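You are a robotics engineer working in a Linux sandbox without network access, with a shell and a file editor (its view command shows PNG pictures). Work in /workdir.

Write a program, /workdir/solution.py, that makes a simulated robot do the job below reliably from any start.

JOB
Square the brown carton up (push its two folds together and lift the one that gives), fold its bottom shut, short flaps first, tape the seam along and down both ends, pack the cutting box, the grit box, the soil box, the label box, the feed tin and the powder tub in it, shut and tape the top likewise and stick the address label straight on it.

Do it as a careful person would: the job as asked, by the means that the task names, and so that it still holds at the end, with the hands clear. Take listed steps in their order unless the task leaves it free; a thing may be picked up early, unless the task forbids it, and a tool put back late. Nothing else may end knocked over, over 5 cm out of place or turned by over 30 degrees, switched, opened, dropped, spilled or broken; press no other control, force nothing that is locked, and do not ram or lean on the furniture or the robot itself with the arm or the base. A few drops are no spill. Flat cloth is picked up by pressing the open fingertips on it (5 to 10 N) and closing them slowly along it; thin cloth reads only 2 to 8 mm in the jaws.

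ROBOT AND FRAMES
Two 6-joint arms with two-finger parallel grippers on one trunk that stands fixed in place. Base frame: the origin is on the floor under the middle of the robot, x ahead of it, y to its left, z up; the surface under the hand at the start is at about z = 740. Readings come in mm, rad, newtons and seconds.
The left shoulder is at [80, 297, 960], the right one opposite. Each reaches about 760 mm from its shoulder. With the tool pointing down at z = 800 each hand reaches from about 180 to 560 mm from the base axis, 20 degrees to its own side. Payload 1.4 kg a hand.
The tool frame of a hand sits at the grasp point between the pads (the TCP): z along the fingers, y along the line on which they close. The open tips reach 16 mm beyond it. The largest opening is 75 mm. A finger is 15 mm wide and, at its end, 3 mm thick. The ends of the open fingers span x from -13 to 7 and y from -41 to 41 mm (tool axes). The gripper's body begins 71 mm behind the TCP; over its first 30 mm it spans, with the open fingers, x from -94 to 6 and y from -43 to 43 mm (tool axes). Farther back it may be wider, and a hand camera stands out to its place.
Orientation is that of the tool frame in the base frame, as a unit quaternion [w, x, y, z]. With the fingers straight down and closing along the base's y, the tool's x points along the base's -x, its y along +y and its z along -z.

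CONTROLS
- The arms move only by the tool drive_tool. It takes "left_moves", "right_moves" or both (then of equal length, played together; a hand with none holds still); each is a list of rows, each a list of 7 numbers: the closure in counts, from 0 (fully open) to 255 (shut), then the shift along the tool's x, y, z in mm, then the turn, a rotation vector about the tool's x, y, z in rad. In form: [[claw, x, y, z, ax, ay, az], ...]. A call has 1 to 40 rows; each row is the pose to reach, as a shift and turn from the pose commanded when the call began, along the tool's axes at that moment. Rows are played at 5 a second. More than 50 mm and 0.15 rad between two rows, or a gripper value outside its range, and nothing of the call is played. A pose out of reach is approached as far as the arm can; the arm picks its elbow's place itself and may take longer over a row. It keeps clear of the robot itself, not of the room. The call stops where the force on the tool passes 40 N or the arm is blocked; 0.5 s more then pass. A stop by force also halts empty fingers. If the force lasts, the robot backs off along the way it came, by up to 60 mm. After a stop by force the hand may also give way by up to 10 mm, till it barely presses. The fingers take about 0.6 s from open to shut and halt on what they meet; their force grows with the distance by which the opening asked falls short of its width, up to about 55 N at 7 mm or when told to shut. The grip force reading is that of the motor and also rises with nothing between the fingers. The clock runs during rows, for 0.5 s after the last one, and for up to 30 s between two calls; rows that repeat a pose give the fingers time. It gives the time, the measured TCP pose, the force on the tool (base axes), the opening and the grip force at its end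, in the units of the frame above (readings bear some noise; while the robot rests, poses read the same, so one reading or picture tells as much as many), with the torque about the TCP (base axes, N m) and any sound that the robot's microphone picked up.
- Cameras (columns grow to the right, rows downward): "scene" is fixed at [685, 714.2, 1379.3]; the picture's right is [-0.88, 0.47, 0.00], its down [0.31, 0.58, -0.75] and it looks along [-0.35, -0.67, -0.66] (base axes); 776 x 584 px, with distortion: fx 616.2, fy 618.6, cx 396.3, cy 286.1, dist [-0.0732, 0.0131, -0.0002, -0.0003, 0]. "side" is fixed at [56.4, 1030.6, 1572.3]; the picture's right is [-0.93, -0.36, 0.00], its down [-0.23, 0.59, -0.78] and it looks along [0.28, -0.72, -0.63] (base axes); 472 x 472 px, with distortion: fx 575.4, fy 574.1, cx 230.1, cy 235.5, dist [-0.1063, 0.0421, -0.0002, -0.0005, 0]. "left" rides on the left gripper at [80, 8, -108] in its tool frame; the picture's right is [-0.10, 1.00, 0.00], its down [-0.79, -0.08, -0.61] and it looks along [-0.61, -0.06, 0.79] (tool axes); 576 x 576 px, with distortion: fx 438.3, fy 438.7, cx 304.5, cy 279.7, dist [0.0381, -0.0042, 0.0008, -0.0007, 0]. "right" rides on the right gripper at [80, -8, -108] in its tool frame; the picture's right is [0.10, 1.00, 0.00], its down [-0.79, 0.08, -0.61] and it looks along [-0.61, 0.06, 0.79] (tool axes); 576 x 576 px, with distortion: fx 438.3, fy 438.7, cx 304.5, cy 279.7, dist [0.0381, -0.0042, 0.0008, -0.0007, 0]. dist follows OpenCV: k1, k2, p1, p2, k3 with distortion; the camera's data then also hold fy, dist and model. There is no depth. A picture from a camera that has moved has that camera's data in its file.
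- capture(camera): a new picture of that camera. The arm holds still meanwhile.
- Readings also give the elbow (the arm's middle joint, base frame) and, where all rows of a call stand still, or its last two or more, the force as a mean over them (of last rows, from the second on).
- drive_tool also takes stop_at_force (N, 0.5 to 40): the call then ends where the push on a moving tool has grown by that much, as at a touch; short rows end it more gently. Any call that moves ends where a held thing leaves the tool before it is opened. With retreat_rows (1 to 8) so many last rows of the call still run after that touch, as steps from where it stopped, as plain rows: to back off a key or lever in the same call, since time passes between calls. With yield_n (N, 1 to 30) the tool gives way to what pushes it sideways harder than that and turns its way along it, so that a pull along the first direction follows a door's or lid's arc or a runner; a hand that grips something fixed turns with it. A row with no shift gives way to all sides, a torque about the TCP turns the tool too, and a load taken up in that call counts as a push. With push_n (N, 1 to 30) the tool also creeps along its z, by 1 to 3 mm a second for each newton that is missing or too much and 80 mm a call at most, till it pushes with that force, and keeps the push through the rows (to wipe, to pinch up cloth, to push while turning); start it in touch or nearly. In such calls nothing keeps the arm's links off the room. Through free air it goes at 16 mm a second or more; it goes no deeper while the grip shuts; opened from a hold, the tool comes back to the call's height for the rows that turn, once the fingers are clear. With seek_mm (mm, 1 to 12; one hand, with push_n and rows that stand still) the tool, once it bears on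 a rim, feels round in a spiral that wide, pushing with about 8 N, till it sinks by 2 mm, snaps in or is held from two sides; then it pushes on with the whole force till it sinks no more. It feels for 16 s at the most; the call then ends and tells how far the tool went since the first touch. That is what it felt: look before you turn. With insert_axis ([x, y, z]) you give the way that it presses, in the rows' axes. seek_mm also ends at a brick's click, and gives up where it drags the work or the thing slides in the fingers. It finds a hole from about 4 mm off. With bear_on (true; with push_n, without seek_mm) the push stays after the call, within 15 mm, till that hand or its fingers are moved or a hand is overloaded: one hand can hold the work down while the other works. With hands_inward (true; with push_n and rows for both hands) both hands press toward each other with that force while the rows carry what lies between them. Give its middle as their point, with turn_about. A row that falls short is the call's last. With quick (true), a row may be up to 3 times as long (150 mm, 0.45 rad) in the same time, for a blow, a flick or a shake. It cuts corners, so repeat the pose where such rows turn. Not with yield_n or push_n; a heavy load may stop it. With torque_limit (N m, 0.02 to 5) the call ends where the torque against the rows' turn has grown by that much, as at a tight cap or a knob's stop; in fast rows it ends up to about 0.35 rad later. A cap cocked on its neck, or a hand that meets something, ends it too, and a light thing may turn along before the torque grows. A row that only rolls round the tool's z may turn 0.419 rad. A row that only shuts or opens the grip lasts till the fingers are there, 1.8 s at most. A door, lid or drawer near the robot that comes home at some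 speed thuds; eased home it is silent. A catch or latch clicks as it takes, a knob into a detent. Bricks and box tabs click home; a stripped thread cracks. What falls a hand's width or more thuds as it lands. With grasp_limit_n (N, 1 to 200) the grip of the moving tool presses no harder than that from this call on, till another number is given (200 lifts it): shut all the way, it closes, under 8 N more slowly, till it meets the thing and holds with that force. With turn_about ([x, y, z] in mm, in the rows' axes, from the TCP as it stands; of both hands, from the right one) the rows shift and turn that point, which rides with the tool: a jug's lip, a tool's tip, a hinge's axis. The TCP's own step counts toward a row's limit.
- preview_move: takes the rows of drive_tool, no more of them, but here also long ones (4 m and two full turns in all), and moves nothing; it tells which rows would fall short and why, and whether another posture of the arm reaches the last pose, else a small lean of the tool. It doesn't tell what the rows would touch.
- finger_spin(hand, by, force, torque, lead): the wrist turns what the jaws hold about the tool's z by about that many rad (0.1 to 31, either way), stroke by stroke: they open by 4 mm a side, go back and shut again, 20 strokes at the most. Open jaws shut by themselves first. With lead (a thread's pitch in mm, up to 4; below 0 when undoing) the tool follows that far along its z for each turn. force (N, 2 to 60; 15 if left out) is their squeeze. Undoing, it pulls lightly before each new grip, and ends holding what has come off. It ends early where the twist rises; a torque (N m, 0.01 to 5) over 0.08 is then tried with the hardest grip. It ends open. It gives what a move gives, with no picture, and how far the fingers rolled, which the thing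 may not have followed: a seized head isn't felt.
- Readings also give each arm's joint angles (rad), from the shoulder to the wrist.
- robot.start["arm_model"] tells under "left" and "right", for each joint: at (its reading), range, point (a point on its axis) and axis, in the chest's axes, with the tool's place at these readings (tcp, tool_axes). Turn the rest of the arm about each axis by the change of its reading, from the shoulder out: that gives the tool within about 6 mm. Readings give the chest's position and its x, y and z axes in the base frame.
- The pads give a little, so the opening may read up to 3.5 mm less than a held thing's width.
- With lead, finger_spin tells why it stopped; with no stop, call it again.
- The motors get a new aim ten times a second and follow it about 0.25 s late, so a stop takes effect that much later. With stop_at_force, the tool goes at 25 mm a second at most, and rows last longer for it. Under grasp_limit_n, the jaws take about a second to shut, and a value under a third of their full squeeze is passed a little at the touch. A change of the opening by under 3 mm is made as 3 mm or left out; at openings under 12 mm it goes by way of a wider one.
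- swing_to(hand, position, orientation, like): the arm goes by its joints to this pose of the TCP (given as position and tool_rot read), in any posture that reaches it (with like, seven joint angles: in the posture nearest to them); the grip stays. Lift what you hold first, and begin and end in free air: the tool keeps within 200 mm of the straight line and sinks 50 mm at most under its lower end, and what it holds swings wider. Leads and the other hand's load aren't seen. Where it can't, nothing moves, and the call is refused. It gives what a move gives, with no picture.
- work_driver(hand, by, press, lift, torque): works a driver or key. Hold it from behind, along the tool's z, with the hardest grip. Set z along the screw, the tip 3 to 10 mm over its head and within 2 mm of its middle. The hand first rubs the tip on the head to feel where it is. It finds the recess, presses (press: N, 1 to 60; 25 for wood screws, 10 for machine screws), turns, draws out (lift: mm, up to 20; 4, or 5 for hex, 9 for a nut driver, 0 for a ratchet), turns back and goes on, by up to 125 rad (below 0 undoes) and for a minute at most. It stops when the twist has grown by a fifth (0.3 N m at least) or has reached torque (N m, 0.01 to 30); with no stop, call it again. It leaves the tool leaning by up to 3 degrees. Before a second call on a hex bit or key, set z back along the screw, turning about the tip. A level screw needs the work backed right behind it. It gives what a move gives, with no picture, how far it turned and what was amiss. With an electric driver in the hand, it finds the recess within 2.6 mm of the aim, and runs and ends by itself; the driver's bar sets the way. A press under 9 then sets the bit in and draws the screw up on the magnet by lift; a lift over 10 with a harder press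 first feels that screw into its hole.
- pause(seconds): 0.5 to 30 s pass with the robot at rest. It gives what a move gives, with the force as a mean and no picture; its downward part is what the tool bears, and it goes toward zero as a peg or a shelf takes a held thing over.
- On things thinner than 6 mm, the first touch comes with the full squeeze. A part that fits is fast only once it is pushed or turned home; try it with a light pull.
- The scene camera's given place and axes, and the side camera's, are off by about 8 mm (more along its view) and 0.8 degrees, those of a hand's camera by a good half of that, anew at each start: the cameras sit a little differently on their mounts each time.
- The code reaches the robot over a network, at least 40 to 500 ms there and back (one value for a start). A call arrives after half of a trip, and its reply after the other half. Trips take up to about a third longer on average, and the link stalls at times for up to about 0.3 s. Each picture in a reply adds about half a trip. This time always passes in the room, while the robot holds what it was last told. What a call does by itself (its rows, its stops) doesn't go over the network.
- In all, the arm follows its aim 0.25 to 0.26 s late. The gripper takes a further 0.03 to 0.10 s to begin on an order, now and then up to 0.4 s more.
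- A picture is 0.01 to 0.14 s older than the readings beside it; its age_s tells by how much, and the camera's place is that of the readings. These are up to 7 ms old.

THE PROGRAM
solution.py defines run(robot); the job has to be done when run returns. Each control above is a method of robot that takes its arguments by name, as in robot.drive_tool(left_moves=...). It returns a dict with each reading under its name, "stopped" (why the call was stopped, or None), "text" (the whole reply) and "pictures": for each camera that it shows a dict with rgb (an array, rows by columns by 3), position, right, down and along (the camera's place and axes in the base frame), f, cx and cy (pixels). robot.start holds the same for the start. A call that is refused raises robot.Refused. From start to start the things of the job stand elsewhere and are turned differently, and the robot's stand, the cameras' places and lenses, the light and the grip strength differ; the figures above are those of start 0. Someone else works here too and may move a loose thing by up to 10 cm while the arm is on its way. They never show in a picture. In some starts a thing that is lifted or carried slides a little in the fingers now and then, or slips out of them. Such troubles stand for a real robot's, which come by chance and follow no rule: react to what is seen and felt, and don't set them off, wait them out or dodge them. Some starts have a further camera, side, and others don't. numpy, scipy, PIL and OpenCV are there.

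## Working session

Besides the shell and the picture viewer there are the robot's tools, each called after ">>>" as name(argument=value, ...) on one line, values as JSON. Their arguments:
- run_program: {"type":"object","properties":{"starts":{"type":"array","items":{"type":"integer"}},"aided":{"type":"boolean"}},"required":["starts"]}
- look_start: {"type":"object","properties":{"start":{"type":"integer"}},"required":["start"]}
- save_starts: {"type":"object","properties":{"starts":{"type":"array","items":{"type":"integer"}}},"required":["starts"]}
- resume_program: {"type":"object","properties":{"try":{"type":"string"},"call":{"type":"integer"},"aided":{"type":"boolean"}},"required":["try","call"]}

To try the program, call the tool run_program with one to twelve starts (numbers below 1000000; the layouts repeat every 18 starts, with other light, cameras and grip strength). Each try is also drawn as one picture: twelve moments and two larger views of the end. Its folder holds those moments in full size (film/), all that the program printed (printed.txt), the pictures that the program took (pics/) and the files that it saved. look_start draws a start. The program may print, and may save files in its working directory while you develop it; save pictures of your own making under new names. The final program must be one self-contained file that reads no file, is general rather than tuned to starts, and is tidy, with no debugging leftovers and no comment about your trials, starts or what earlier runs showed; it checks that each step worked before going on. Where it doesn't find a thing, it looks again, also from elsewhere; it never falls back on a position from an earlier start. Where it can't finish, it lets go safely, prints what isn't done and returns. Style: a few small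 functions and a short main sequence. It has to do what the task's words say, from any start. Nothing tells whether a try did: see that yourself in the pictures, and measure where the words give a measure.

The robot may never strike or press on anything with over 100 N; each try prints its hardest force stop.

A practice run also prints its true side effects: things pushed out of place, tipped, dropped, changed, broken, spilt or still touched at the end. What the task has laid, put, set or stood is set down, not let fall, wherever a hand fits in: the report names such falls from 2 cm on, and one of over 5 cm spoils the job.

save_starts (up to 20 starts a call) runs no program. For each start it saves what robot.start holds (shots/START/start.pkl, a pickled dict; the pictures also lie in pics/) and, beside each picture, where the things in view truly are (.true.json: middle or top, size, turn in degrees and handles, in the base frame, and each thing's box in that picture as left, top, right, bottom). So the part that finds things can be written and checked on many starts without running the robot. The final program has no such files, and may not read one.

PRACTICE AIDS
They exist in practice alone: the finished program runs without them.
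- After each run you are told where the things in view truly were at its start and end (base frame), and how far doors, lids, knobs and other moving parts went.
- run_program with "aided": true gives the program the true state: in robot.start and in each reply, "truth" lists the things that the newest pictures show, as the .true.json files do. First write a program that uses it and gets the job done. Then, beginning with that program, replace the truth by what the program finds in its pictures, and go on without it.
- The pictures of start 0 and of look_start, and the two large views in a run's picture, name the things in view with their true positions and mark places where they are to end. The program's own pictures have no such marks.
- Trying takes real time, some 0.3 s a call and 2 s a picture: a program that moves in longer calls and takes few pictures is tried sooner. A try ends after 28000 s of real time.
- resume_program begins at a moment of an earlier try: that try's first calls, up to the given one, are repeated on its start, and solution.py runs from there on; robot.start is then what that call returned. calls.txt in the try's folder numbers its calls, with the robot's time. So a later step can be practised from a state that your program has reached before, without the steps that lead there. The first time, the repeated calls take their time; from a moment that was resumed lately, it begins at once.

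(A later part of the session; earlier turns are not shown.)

```bash
cd /workdir; cat src/d_calib.py src/e_see.py
```

```text
# ---------------------------------------------------------------- cameras, and what they tell about the arms' errors

def nudge(x):
    return pose(x[..., :3], rot(x[..., 3:6]))


class Shot:
    """A picture, freed of distortion, with the place of its camera."""

    def __init__(self, rig, name, picture):
        self.name, self.error = name, rig.errors[name]
        self.K = A([[picture['f'], 0, picture['cx']], [0, picture.get('fy', picture['f']), picture['cy']], [0, 0, 1]])
        maps = cv2.initUndistortRectifyMap(self.K, A(picture.get('dist', [0] * 5), float), None, self.K, picture['rgb'].shape[1::-1], cv2.CV_32F)
        self.rgb = cv2.remap(picture['rgb'], *maps, cv2.INTER_CUBIC, borderMode=cv2.BORDER_REPLICATE)
        self.seat = pose(picture['position'], np.column_stack([picture[k] for k in ('right', 'down', 'along')]))
        if name in HANDS:
            arm = getattr(rig, name)
            self.q, self.seat, self.opening = arm.bent, inv(arm.read) @ self.seat, arm.opening
            arm.seat = self.seat
        self.T = self.place(self.error)

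    def place(self, error):
        if self.name not in HANDS:
            return self.seat @ nudge(error)
        return moved(links(self.name, self.q + error[..., :6])[-1], error[..., 6:9]) @ nudge(error[..., 9:]) @ self.seat

    def rays(self, pixels):
        return np.c_[pixels, np.ones(len(pixels))] @ inv(self.K).T

    def project(self, points):
        """Pixels of points; those behind the camera come out far beyond the picture."""
        M = (self.K @ inv(self.T)[:3]).astype(points.dtype)
        local = (points.reshape(-1, 3) @ M[:, :3].T + M[:, 3]).reshape(points.shape)
        return local[..., :2] / np.maximum(local[..., 2:], 1)

    def clear(self):
        """Where the picture is not covered by the camera's own hand."""
        mask = np.full(self.rgb.shape[:2], 255, np.uint8)
        if self.name in HANDS:
            mask[450:] = 0
            for side in (-1, 1):
                finger = A([(x, side * (self.opening / 2 + y), z) for z, back, thick in FINGER for x in (back, 6) for y in (0, thick)])
                cv2.fillConvexPoly(mask, cv2.convexHull(self.project(apply(self.T @ inv(self.seat), finger)).astype(np.int32)), 0)
        return ndimage.minimum_filter(mask, 25)


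def find_features(shots):
    sift = cv2.SIFT_create(1500, contrastThreshold=.02)
    for s in shots:
        points, looks = sift.detectAndCompute(cv2.cvtColor(s.rgb, cv2.COLOR_RGB2GRAY), s.clear())
        s.spots, s.looks = s.rays(A([p.pt for p in points]) - .25), np.sqrt(looks / looks.sum(1, keepdims=True))


def cross_rays(origins, ways, groups):
    """For each group of rays the point nearest to them all."""
    across = EYE - unit(ways)[:, :, None] * unit(ways)[:, None]
    left, right = np.zeros((groups.max() + 1, 3, 3)), np.zeros((groups.max() + 1, 3))
    np.add.at(left, groups, across)
    np.add.at(right, groups, times(across, origins))
    return times(inv(left + 1e-7 * EYE), right)


def look_alikes(s, t):
    gaps = np.sqrt(np.maximum(2 - 2 * s.looks @ t.looks.T, 0))
    best, two = gaps.argmin(1), np.partition(gaps, 1, axis=1)
    mine = np.flatnonzero((gaps.argmin(0)[best] == np.arange(len(best))) & (two[:, 0] < np.minimum(.8 * two[:, 1], .5)))
    return mine, best[mine]


def tracks(shots, matches, tolerance):
    """Features seen in three or more shots, as arrays of shot, feature and ray."""
    firsts, pairs = np.cumsum([0] + [len(s.spots) for s in shots]), []
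    for (i, j), (a, b) in matches.items():
        if len(a) < 8:
            continue
        s, t = shots[i], shots[j]
        ways = np.vstack([s.spots[a] @ ori(s.T).T, t.spots[b] @ ori(t.T).T])
        origins, groups = np.repeat([pos(s.T), pos(t.T)], len(a), 0), np.tile(np.arange(len(a)), 2)
        points = cross_rays(origins, ways, groups)
        good = (angle(points[groups] - origins, ways).reshape(2, -1).max(0) < tolerance)
        good &= (points[:, 2] > 600) & (points[:, 0] > 150) & (np.abs(points).max(1) < 1300)
        a, b = a[good], b[good]
        if tolerance > 1:
            agreed = cv2.findEssentialMat(s.spots[a, :2], t.spots[b, :2], EYE, cv2.RANSAC, .999, .002)[1] if len(a) > 14 else None
            if agreed is None or agreed.sum() < 15:
                continue
            a, b = a[agreed[:, 0] > 0], b[agreed[:, 0] > 0]
        pairs.append(np.c_[firsts[i] + a, firsts[j] + b])
    if not pairs:
        raise Failed('the cameras find nothing to go by')
    pairs = np.vstack(pairs)
    graph = sparse.coo_matrix((np.ones(len(pairs)), pairs.T), shape=(firsts[-1],) * 2)
    group, shot = sparse.csgraph.connected_components(graph, directed=False)[1], np.repeat(np.arange(len(shots)), np.diff(firsts))
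    sizes = np.bincount(group)
    good = ((sizes >= 3) & (np.bincount(np.unique(np.c_[group, shot], axis=0)[:, 0]) == sizes))[group]
    return shot[good], np.unique(group[good], return_inverse=True)[1], np.vstack([s.spots for s in shots])[good]


ARM_DOUBT = np.r_[np.radians([1.5, 1.5, 1.5, 3, 3, 3]), [7] * 3, [3.5] * 3, [.007] * 3]
DOUBT = np.r_[ARM_DOUBT, ARM_DOUBT, np.tile([10] * 3 + [.014] * 3, 2)]
SLOTS = {'left': slice(0, 15), 'right': slice(15, 30), 'scene': slice(30, 36), 'side': slice(36, 42)}


LEVELS = TABLE + A([0, 12, 24, 38, 40, 75])     # the table, the flat carton, the boxes' tops, the label
LEVEL_DOUBT = A([1.5, 3, 1.2, 1.2, 1.2, 1.5])


def levels_of(points):
    """For each feature the known level surface that it lies on, and how sure that is."""
    tilts = A(list(itertools.product(np.arange(-.036, .037, .004), np.arange(-.018, .019, .003), np.arange(-18, 19))))
    heights = np.c_[points[:, :2] - (450, 100), np.ones(len(points))]
    near = np.exp(-((np.arange(700, 860)[:, None] + .5 - LEVELS) / (LEVEL_DOUBT + .8)) ** 2 / 2) / (LEVEL_DOUBT + .8)
    crowd = spatial.KDTree(points).query_ball_point(points, 30, return_length=True)
    level, fits, weights = near.argmax(1), near.max(1), crowd ** -.5

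    def bins(tilt):
        return np.clip(points[:, 2] + heights @ tilt - 700, 0, 159).astype(int)
    best = bins(tilts[(A([fits[bins(t)] @ weights for t in tilts]) * np.exp(-norm(tilts / (.09, .04, 45)) ** 2)).argmax()])
    return LEVELS[level[best]], (fits[best] > .15) / LEVEL_DOUBT[level[best]] ** 2 * weights


def adjust(shots, errors, seen, scales, level=False):
    """Bundle adjustment of the arms' and cameras' errors, with some slack for each shot."""
    shot, spot, rays = seen
    count, places = len(shots), A([s.T for s in shots])
    points = cross_rays(pos(places)[shot], times(ori(places)[shot], rays), spot)
    stiff = np.r_[DOUBT, np.concatenate([np.repeat([.8, .002] if s.name in HANDS else [.05, 1e-4], 3) for s in shots])] ** -2.
    chain = np.hstack([np.zeros((6 * count, 42)), np.eye(6 * count)])
    heights, sure = levels_of(points) if level else (0, 0)
    for scale in scales:
        slack = []
        for i, s in enumerate(shots):
            due, near = s.place(s.error), s.place(s.error + 1e-4 * np.eye(len(s.error)))
            chain[6 * i:6 * i + 6, SLOTS[s.name]] = np.c_[pos(near) - pos(due), rotvec(ori(near) @ ori(due).T)].T / 1e-4
            slack += [pos(places[i]) - pos(due), rotvec(ori(places[i]) @ ori(due).T)]
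        back, arms = ori(places)[shot].swapaxes(1, 2), points[spot] - pos(places)[shot]
        local = times(back, arms)
        depth = np.maximum(local[:, 2:], 20)
        miss = 440 * (rays - local / depth)[:, :2]
        by_point = 440 / depth[..., None] * (back[:, :2] - (local / depth)[:, :2, None] * back[:, 2:])
        by_shot = np.concatenate([-by_point, by_point @ skew(arms)], 2)
        weight = (1 / (1 + (miss ** 2).sum(1) / scale ** 2) / max(.7, scale / 3) ** 2)[:, None, None]
        shot_side, point_side = by_shot.swapaxes(1, 2) * weight, by_point.swapaxes(1, 2) * weight
        U, u, V, v = np.zeros((count, 6, 6)), np.zeros((count, 6)), np.zeros((len(points), 3, 3)), np.zeros(points.shape)
        for total, index, part in ((U, shot, shot_side @ by_shot), (u, shot, times(shot_side, miss)),
                                   (V, spot, point_side @ by_point), (v, spot, times(point_side, miss))):
            np.add.at(total, index, part)
        V[:, 2, 2] += sure
        v[:, 2] += sure * (heights - points[:, 2])
        V, W = inv(V + 1e-4 * EYE), np.zeros((count, len(points), 6, 3))
        W[shot, spot] = shot_side @ by_point
        WV, W = (M.swapaxes(1, 2).reshape(6 * count, -1) for M in (W @ V, W))
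        step = np.linalg.solve(chain.T @ (sparse.block_diag(U).toarray() - WV @ W.T) @ chain + np.diag(stiff),
                               chain.T @ (u.ravel() - WV @ v.ravel()) - stiff * np.concatenate([errors, *slack]))
        errors += step[:42]
        shifts = (chain @ step).reshape(-1, 6)
        points += times(V, v - (W.T @ shifts.ravel()).reshape(-1, 3))
        places = pose(pos(places) + shifts[:, :3], rot(shifts[:, 3:]) @ ori(places))
    for s, T in zip(shots, places):
        s.T = T
    sound = norm(miss) < 1
    return points[(np.bincount(spot[sound], minlength=len(points)) >= 3) & (V[:, 2, 2] < 2)]


def calibrate(rig, shots):
    find_features(shots)
    matches = {(i, j): look_alikes(shots[i], shots[j]) for i, j in itertools.combinations(range(len(shots)), 2)}
    adjust(shots, rig.error, tracks(shots, matches, 5), (30, 15, 8, 4, 2, 1, 1))
    seen = tracks(shots, matches, .2)
    adjust(shots, rig.error, seen, (4, 2, 1, .7))
    return adjust(shots, rig.error, seen, (4, 2, 1, .7, .7), level=True)


SURVEY = {'left': ((6, 23, 97, 75, -13, -91), (22, 34, 98, 74, -58, -88), (24, -2, 149, 24, -59, -93),
                   (-17, -24, 123, 72, 18, -103), (-56, 16, 105, 31, 1, -69), (-39, 48, 53, 75, 20, 36),
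                   (-15, 16, 92, 70, -17, 80), (29, -18, 114, 69, -12, 79), (-23, -21, 156, -3, 28, 92),
                   (-41, 6, 137, 14, 57, 106), (-63, -3, 133, 56, 57, 101), (-52, 31, 103, 64, 53, 66)),
          'right': ((52, -22, 134, 38, -3, 85), (0, -9, 147, 3, 34, 82), (-29, 14, 134, 39, 68, 83),
                    (-22, 26, 86, 73, 1, 79), (33, 14, 118, 65, -50, -74), (64, 3, 134, 14, -46, -72),
                    (59, 15, 122, -5, -25, -106), (47, 43, 78, 65, -62, -56), (41, 28, 68, 66, 15, -91),
                    (49, 41, 44, 75, -16, -51), (21, 32, 88, 60, 47, 36), (43, 27, 78, 64, -20, 86))}


def park(rig, arm, boxes):
    rig.travel(arm, links(arm.hand, np.radians([12 * arm.side, -35, 112, 70, 0, 0]))[-1], boxes, speed=260)


def survey(rig):
    """Pictures of the table from all cameras, with the hands in many postures well above it."""
    unknown, shots = [box(pose((450, 0, 790)), (900, 1600, 140)), box(pose((780, 0, 900)), (400, 1600, 400))], []
    park(rig, rig.left, unknown)
    for arm in (rig.right, rig.left):
        for q in np.radians(SURVEY[arm.hand]):
            rig.travel(arm, links(arm.hand, q)[-1], unknown, speed=260, rest=1)
            shots.append(rig.shoot(arm.hand))
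        park(rig, arm, unknown)
    return shots + [rig.shoot(name) for name in rig.fixed]


def look(rig, arm, target, distance, boxes, bearing):
    """A picture of the target from a hand's camera, taken as nearly as may be along the bearing."""
    ways = A(list(itertools.product(range(-120, 121, 15), range(35, 86, 10), range(0, 360, 15))), float)
    ways = ways[np.abs(ways[:, 0] - bearing) <= 75]
    R = turn(Z, ways[:, 0]) @ turn(Y, ways[:, 1]) @ axes(X, -Y) @ turn(Z, ways[:, 2])
    poses = pose(target - distance * R[:, :, 2], R @ turn(X, -14.)) @ inv(arm.seat)
    cost = 3 * rig.strain(arm, poses, boxes, point=3 * BEYOND) + norm((ways[:, :2] - (bearing, 55)) / (25, 15)) ** 2
    rig.travel(arm, poses[(cost + apart(ori(poses), ori(arm.aim)) / 90).argmin()], boxes, speed=260, rest=1)
    return rig.shoot(arm.hand)


# ---------------------------------------------------------------- finding things by the outlines of their colours

# Hue, and the range of saturation over which a pixel comes to count as this colour.
TINTS = {'card': (-55, .06, .3), 'tape': (-54, .42, .56), 'gun': (-146, .1, .4), 'soil box': (-46, .25, .65), 'feed tin': (-79, .2, .7),
         'powder tub': (19, .1, .4), 'label box': (139, .1, .35), 'cutting box': (-124, .1, .45)}


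@functools.lru_cache(32)
def shades(shot):
    """Each pixel's hue, saturation and brightness, freed of the camera's colour cast, and whether it is hidden."""
    logs = np.log(cv2.GaussianBlur(shot.rgb, (0, 0), .7).astype(np.float32) + 8)
    tint = logs[..., ::2] - logs[..., 1:2]
    for radius in (.3, .2):
        some = tint[::4, ::4].reshape(-1, 2)
        tint -= np.median(some[norm(some) <= max(radius, np.percentile(norm(some), 5))], axis=0)
    return (*np.float16([heading(tint), norm(tint), logs.mean(2) - 5]), shot.clear() == 0)


@functools.lru_cache(56)
def colour_map(shot, colour):
    """How much each pixel is of a colour, from 0 to 1; for white and grey, its brightness."""
    hue, chroma, light = np.float32(shades(shot)[:3])
    if colour in TINTS:
        middle, low, high = TINTS[colour]
        return np.clip((chroma - low) / (high - low), 0, 1) * np.clip(2 - np.abs(hue - middle) / 11, 0, 1)
    return (light - chroma) / .6 if colour == 'white' else np.where(chroma < .25, light / .6, np.nan)


def outline(colour, T, size, count=3):
    """Points round a rectangle or, for one size, a disc in the xy plane of T, and their outward directions."""
    if len(size) == 1:
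        outs = times(turn(Z, np.arange(0, 360, 90 / count)), X)
        points = outs * size[0] / 2
    else:
        outs = np.repeat([X, Y, -X, -Y], count, 0)
        points = (outs + np.tile(np.linspace(-.8, .8, count), 4)[:, None] * np.cross(Z, outs)) * (*size, 0) / 2
    back = ori(T).swapaxes(-1, -2)
    return colour, points @ back + pos(T)[..., None, :], outs @ back


def contrast(shots, outlines, gap):
    """For each of a batch of models the sum of the colour steps across its outlines, and how many were in view."""
    total = seen = 0
    for colour, points, outs, *only in outlines:
        pairs = np.stack([points - gap * outs, points + gap * outs]).astype(np.float32)
        for shot in only or shots:
            sharp = colour_map(shot, colour)
            soft = cv2.GaussianBlur(sharp, (0, 0), np.clip(.35 * gap * shot.K[0, 0] / norm(points[0, 0] - pos(shot.T)), .5, 8))
            soft[shades(shot)[3]] = np.nan
            pixels = shot.project(pairs).reshape(2 * len(points), -1, 2)
            inner, outer = cv2.remap(soft, pixels, None, cv2.INTER_LINEAR, borderValue=np.nan).reshape(pairs.shape[:-1])
            total, seen = total + np.nansum(np.clip(inner - outer, -1, 1), 1), seen + np.isfinite(inner - outer).sum(1)
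    return total, seen


def fit(shots, model, guess, spread, step, gaps=(12, 7, 4, 2.5, 1.6), doubt=np.inf):
    """The numbers within `spread` of a guess for which a model's outlines fit best, and the mean colour step there.

    `step` is the change of each number that moves the outlines by about 1 mm.
    """
    random, guess, spread, step = np.random.default_rng(0), A(guess, float), A(spread, float), A(step, float)
    count = int(np.clip(np.prod(1 + 1.6 * spread / (gaps[0] * step)), 300, 15000))
    tries = np.vstack([guess, guess + spread * random.uniform(-1, 1, (count, len(guess)))])
    for gap in np.repeat(gaps, 2):
        total, seen = np.hstack([contrast(shots, model(some), gap) for some in np.array_split(tries, len(tries) // 3000 + 1)])
        score = total - ((tries - guess) / doubt) ** 2 @ np.ones(len(guess))
        order, leaders = np.argsort(-score), []
        while len(order) and len(leaders) < gap:
            kin = norm((tries[order] - tries[order[0]]) / step) < 2.5 * gap
            leaders.append(tries[order[kin][:4]].mean(0))
            order = order[~kin]
        best = score.argmax()
        tries = np.repeat(leaders, 400 // len(leaders), 0)
        tries = np.vstack([leaders, tries + .45 * gap * step * (spread > 0) * random.normal(size=tries.shape)])
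    return tries[0], total[best] / (seen[best] + 10)


def flat_pose(numbers, height):
    """Level frames from rows of x, y and heading."""
    return pose(numbers[..., :3] * (1, 1, 0) + height * Z, turn(Z, numbers[..., 2]))


GUN, FEEDER = 'tape gun', 'label feeder'
SIZES = {'powder tub': (43, 43, 40), 'label box': (90, 34, 24), 'feed tin': (51, 51, 38), 'soil box': (90, 54, 40),
         'cutting box': (105, 44, 40), 'grit box': (85, 52, 38), GUN: (307, 125, 58), FEEDER: (142, 120, 75)}
LABEL, LABEL_AT = A([114., 76]), pose((-14, 0, 37.5))


def thing(name, T):
    return Record(name=name, **vars(box(T, SIZES[name])))


def roll_outlines(T, count=3):
    face = T @ pose((37.5, 7.5, 22))
    return [outline('gun', face, (73,), count), outline('card', face, (106,), count)]


def thing_outlines(name, T):
    length, width, height = SIZES[name]
    top = moved(T, height / 2 * Z)
    if name == FEEDER:
        return [outline('white', T @ LABEL_AT, LABEL, 4)]
    if name == GUN:
        return roll_outlines(T) + [outline('gun', T @ pose((-88.5, -17.5, up)), (126, 22), 5) for up in (-13, 13)]
    if length == width:
        return [outline(name, moved(top, -down * Z), (length,)) for down in (0, 10)]
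    if name not in TINTS:
        return [outline('grey', top, (length - 8, .78 * width))]
    return [outline('white', top, (length - 8, .78 * width))] + [outline(name, moved(top, -down * Z), (length, width)) for down in (0, height)]


def fit_thing(shots, name, guess, spread):
    """The thing as it is seen on the table, given how far its x, y and heading may be from a guess; None if it is not seen."""
    length, width, height = SIZES[name]
    numbers, quality = fit(shots, lambda n: thing_outlines(name, flat_pose(n, TABLE + height / 2)),
                           guess, A(spread) * (1, 1, length > width), (1, 1, 140 / length))
    note('thing', name, numbers, quality, shots)  # DEV
    return thing(name, flat_pose(numbers, TABLE + height / 2)) if quality > (.1 if name == GUN else .16) else None


def refit(shots, item):
    guess = (*pos(item.T)[:2], heading(item.T[:3, 0]))
    return fit_thing(shots, item.name, guess, (115, 115, 45 if item.name in (GUN, FEEDER) else 90))


def carton_edges(carton):
    """Points on the edges of the carton's panels, and their outward directions."""
    parts = [outline('card', b.T @ pose(R=axes(X, Y)), 2 * b.half[1:], 4)[1:] for b in carton.panels()]
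    return [np.concatenate(part, -2) for part in zip(*parts)]


def border(shot, carton):
    """Which of the carton's edge points lie on its border in a picture, and the directions straight across the border there."""
    points, outs = carton_edges(carton)
    normals, covered = np.repeat([b.T[:3, 0] for b in carton.panels()], 16, 0), np.zeros(shot.rgb.shape[:2], np.uint8)
    across = unit(np.cross(np.cross(normals, outs), points - pos(shot.T)))
    across *= np.sign((across * outs).sum(1, keepdims=True))
    for b in carton.panels():
        corners = shot.project(apply(b.T, A(list(itertools.product((-1, 1), repeat=3))) * b.half))
        cv2.fillConvexPoly(covered, cv2.convexHull(np.int32(corners.clip(-5000, 5000))), 1)
    free = ndimage.map_coordinates(covered, shot.project(points + 5 * across).T[::-1], order=0) == 0
    return free, across[free], np.abs((across * normals).sum(1, keepdims=True))[free] * across[free] * CARD / 2


def resting(carton):
    """The carton raised or lowered on to the table."""
    lowest = np.min([b.T[..., 2, 3] - np.abs(b.T[..., 2, :3]) @ b.half for b in carton.panels()], axis=0)
    return carton.but(T=moved(carton.T, (TABLE - lowest)[..., None] * Z))


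def fit_carton(shots, cartons, shift=110, swing=30, corner=5, flaps=0):
    """The carton as it is seen, given the states it may be in and how far its place, heading, corner and flaps may differ; or None."""
    def attempt(carton):
        def varied(n):
            T = pose(n[..., :3] * (1, 1, 0), turn(Z, n[..., 2]) @ ori(carton.T))
            return resting(Carton(T, np.maximum(2, n[..., 3]), n[..., 4:]))

        def model(n):
            points = carton_edges(varied(n))[0]
            return [('card', points[:, free] + skin, across, shot) for shot, (free, across, skin) in zip(shots, borders)]
        upper = (np.arange(8) < 4) == (carton.T[2, 2] > 0)
        numbers, shape = np.r_[pos(carton.T)[:2], 0, carton.corner, carton.flaps], np.r_[corner * (carton.corner > 2), flaps * upper]
        for spread, gaps in ((np.r_[shift, shift, swing, 0 * shape], (18, 10)), (np.r_[5 + corner, 5 + corner, 4, shape], (9, 6)),
                             (np.r_[4, 4, 2, shape / 3], (5, 3.5)), (np.r_[2, 2, 1, shape / 6], (3, 2))):
            borders = [border(shot, varied(numbers)) for shot in shots]
            numbers = fit(shots, model, numbers, spread, np.r_[1, 1, .45, .5, [.8] * 8], gaps, np.r_[[np.inf] * 3, shape + 1])[0]
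        total, seen = contrast(shots, model(numbers[None]), 4)
        return varied(numbers), total[0] / (seen[0] + 10)
    found, quality = max(map(attempt, cartons), key=lambda result: result[1])
    note('carton', found, cartons[0], quality, shots)  # DEV
    return found if quality > .42 else None


def find_board(points):
    """The sloping board, from the features that lie above the other things."""
    high = points[(points[:, 2] > TABLE + 50) & (points[:, 0] > 450)]
    back = high[:, 0] - (high[:, 2] - 873) * np.tan(np.radians(28))
    on = np.abs(back - np.median(back)) < 20
    if on.sum() < 10:
        raise Failed('the board is not seen')
    slope, at = np.polyfit(high[on, 1], back[on], 1)
    low, top = high[on, 1].min(), high[on, 1].max()
    face = pose((at + slope * (low + top) / 2, (low + top) / 2, 873), turn(Z, -np.degrees(slope)) @ turn(Y, 28.))
    return box(face @ pose(30 * X), (60, max(430, 840 - (top - low)), 304))


class Scene:
    """Where the things are, as last seen."""

    def __init__(self, board):
        self.board, self.things, self.packed, self.carton = board, {}, [], None
        self.shots = []         # the newest pictures
        self.spot = None        # where the carton is to stand
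        self.home = None        # where the tape gun belongs

    def room(self, *but):
        return [self.board] + [item for name, item in self.things.items() if name not in but]

    def boxes(self, *but):
        return self.room(*but) + (self.carton.panels() if self.carton else [])

    def on_table(self, points):
        """How far points lie inside the part of the table that the things' first places show to be there."""
        return np.minimum(points[..., 0] - self.near, self.left - points[..., 1])


def seek(rig, scene, what, target, finder, shots=(), arms=None, distance=480):
    """Looks at a place, and again from elsewhere, until the finder sees its thing in the pictures."""
    found, shots = shots and finder(shots), list(shots)
    scene.shots = shots
    for bearing in (45, -10, 80):
        if found:
            return found
        for arm in rig.arms if arms is None else arms:
            shots.append(look(rig, arm, target, distance, scene.boxes(), -bearing * arm.side))
        shots += [rig.shoot(name) for name in rig.fixed]
        found = finder(shots)
    if not found:
        raise Failed(f'the {what} is not seen')
    return found


def see_thing(rig, scene, name):
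    item = scene.things[name]
    arm = rig.left if item.T[1, 3] > -60 else rig.right
    scene.things[name] = seek(rig, scene, name, pos(item.T), lambda shots: refit(shots, item), arms=[arm], distance=360)
    return scene.things[name]


def see_carton(rig, scene, expected=None, arms=None, **doubts):
    """Finds the carton anew; the first of the expected states is the likely one."""
    expected = expected or [scene.carton]
    scene.carton = expected[0]
    scene.carton = seek(rig, scene, 'carton', pos(scene.carton.T), lambda shots: fit_carton(shots, expected, **doubts), arms=arms)
    return scene.carton


def find_things(rig):
    """Calibrates the arms and cameras and finds everything on the table."""
    shots = survey(rig)
    scene = Scene(find_board(calibrate(rig, shots)))
    for arm in rig.arms:
        arm.aim = arm.T
    regions = {GUN: ((470, -420, 5), (170, 170, 35)), FEEDER: ((690, -260, 0), (180, 200, 40))}
    for name in SIZES:
        guess, spread = regions.get(name, ((480, 200, 0), (320, 300, 90)))
        scene.things[name] = seek(rig, scene, name, A([*guess[:2], TABLE]), lambda s: fit_thing(s, name, guess, spread), shots)
    flat = lying(A([430, 90, TABLE + CARD]), -Y, 2.)
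    scene.carton = seek(rig, scene, 'carton', pos(flat.T), lambda s: fit_carton(s, [flat], 190, 35), shots)
    points = np.vstack([apply(item.T, rim(item.half)) for item in scene.things.values()])
    scene.near, scene.left = min(points[:, 0].min(), scene.carton.T[0, 3] - 120), points[:, 1].max()
    return scene
```

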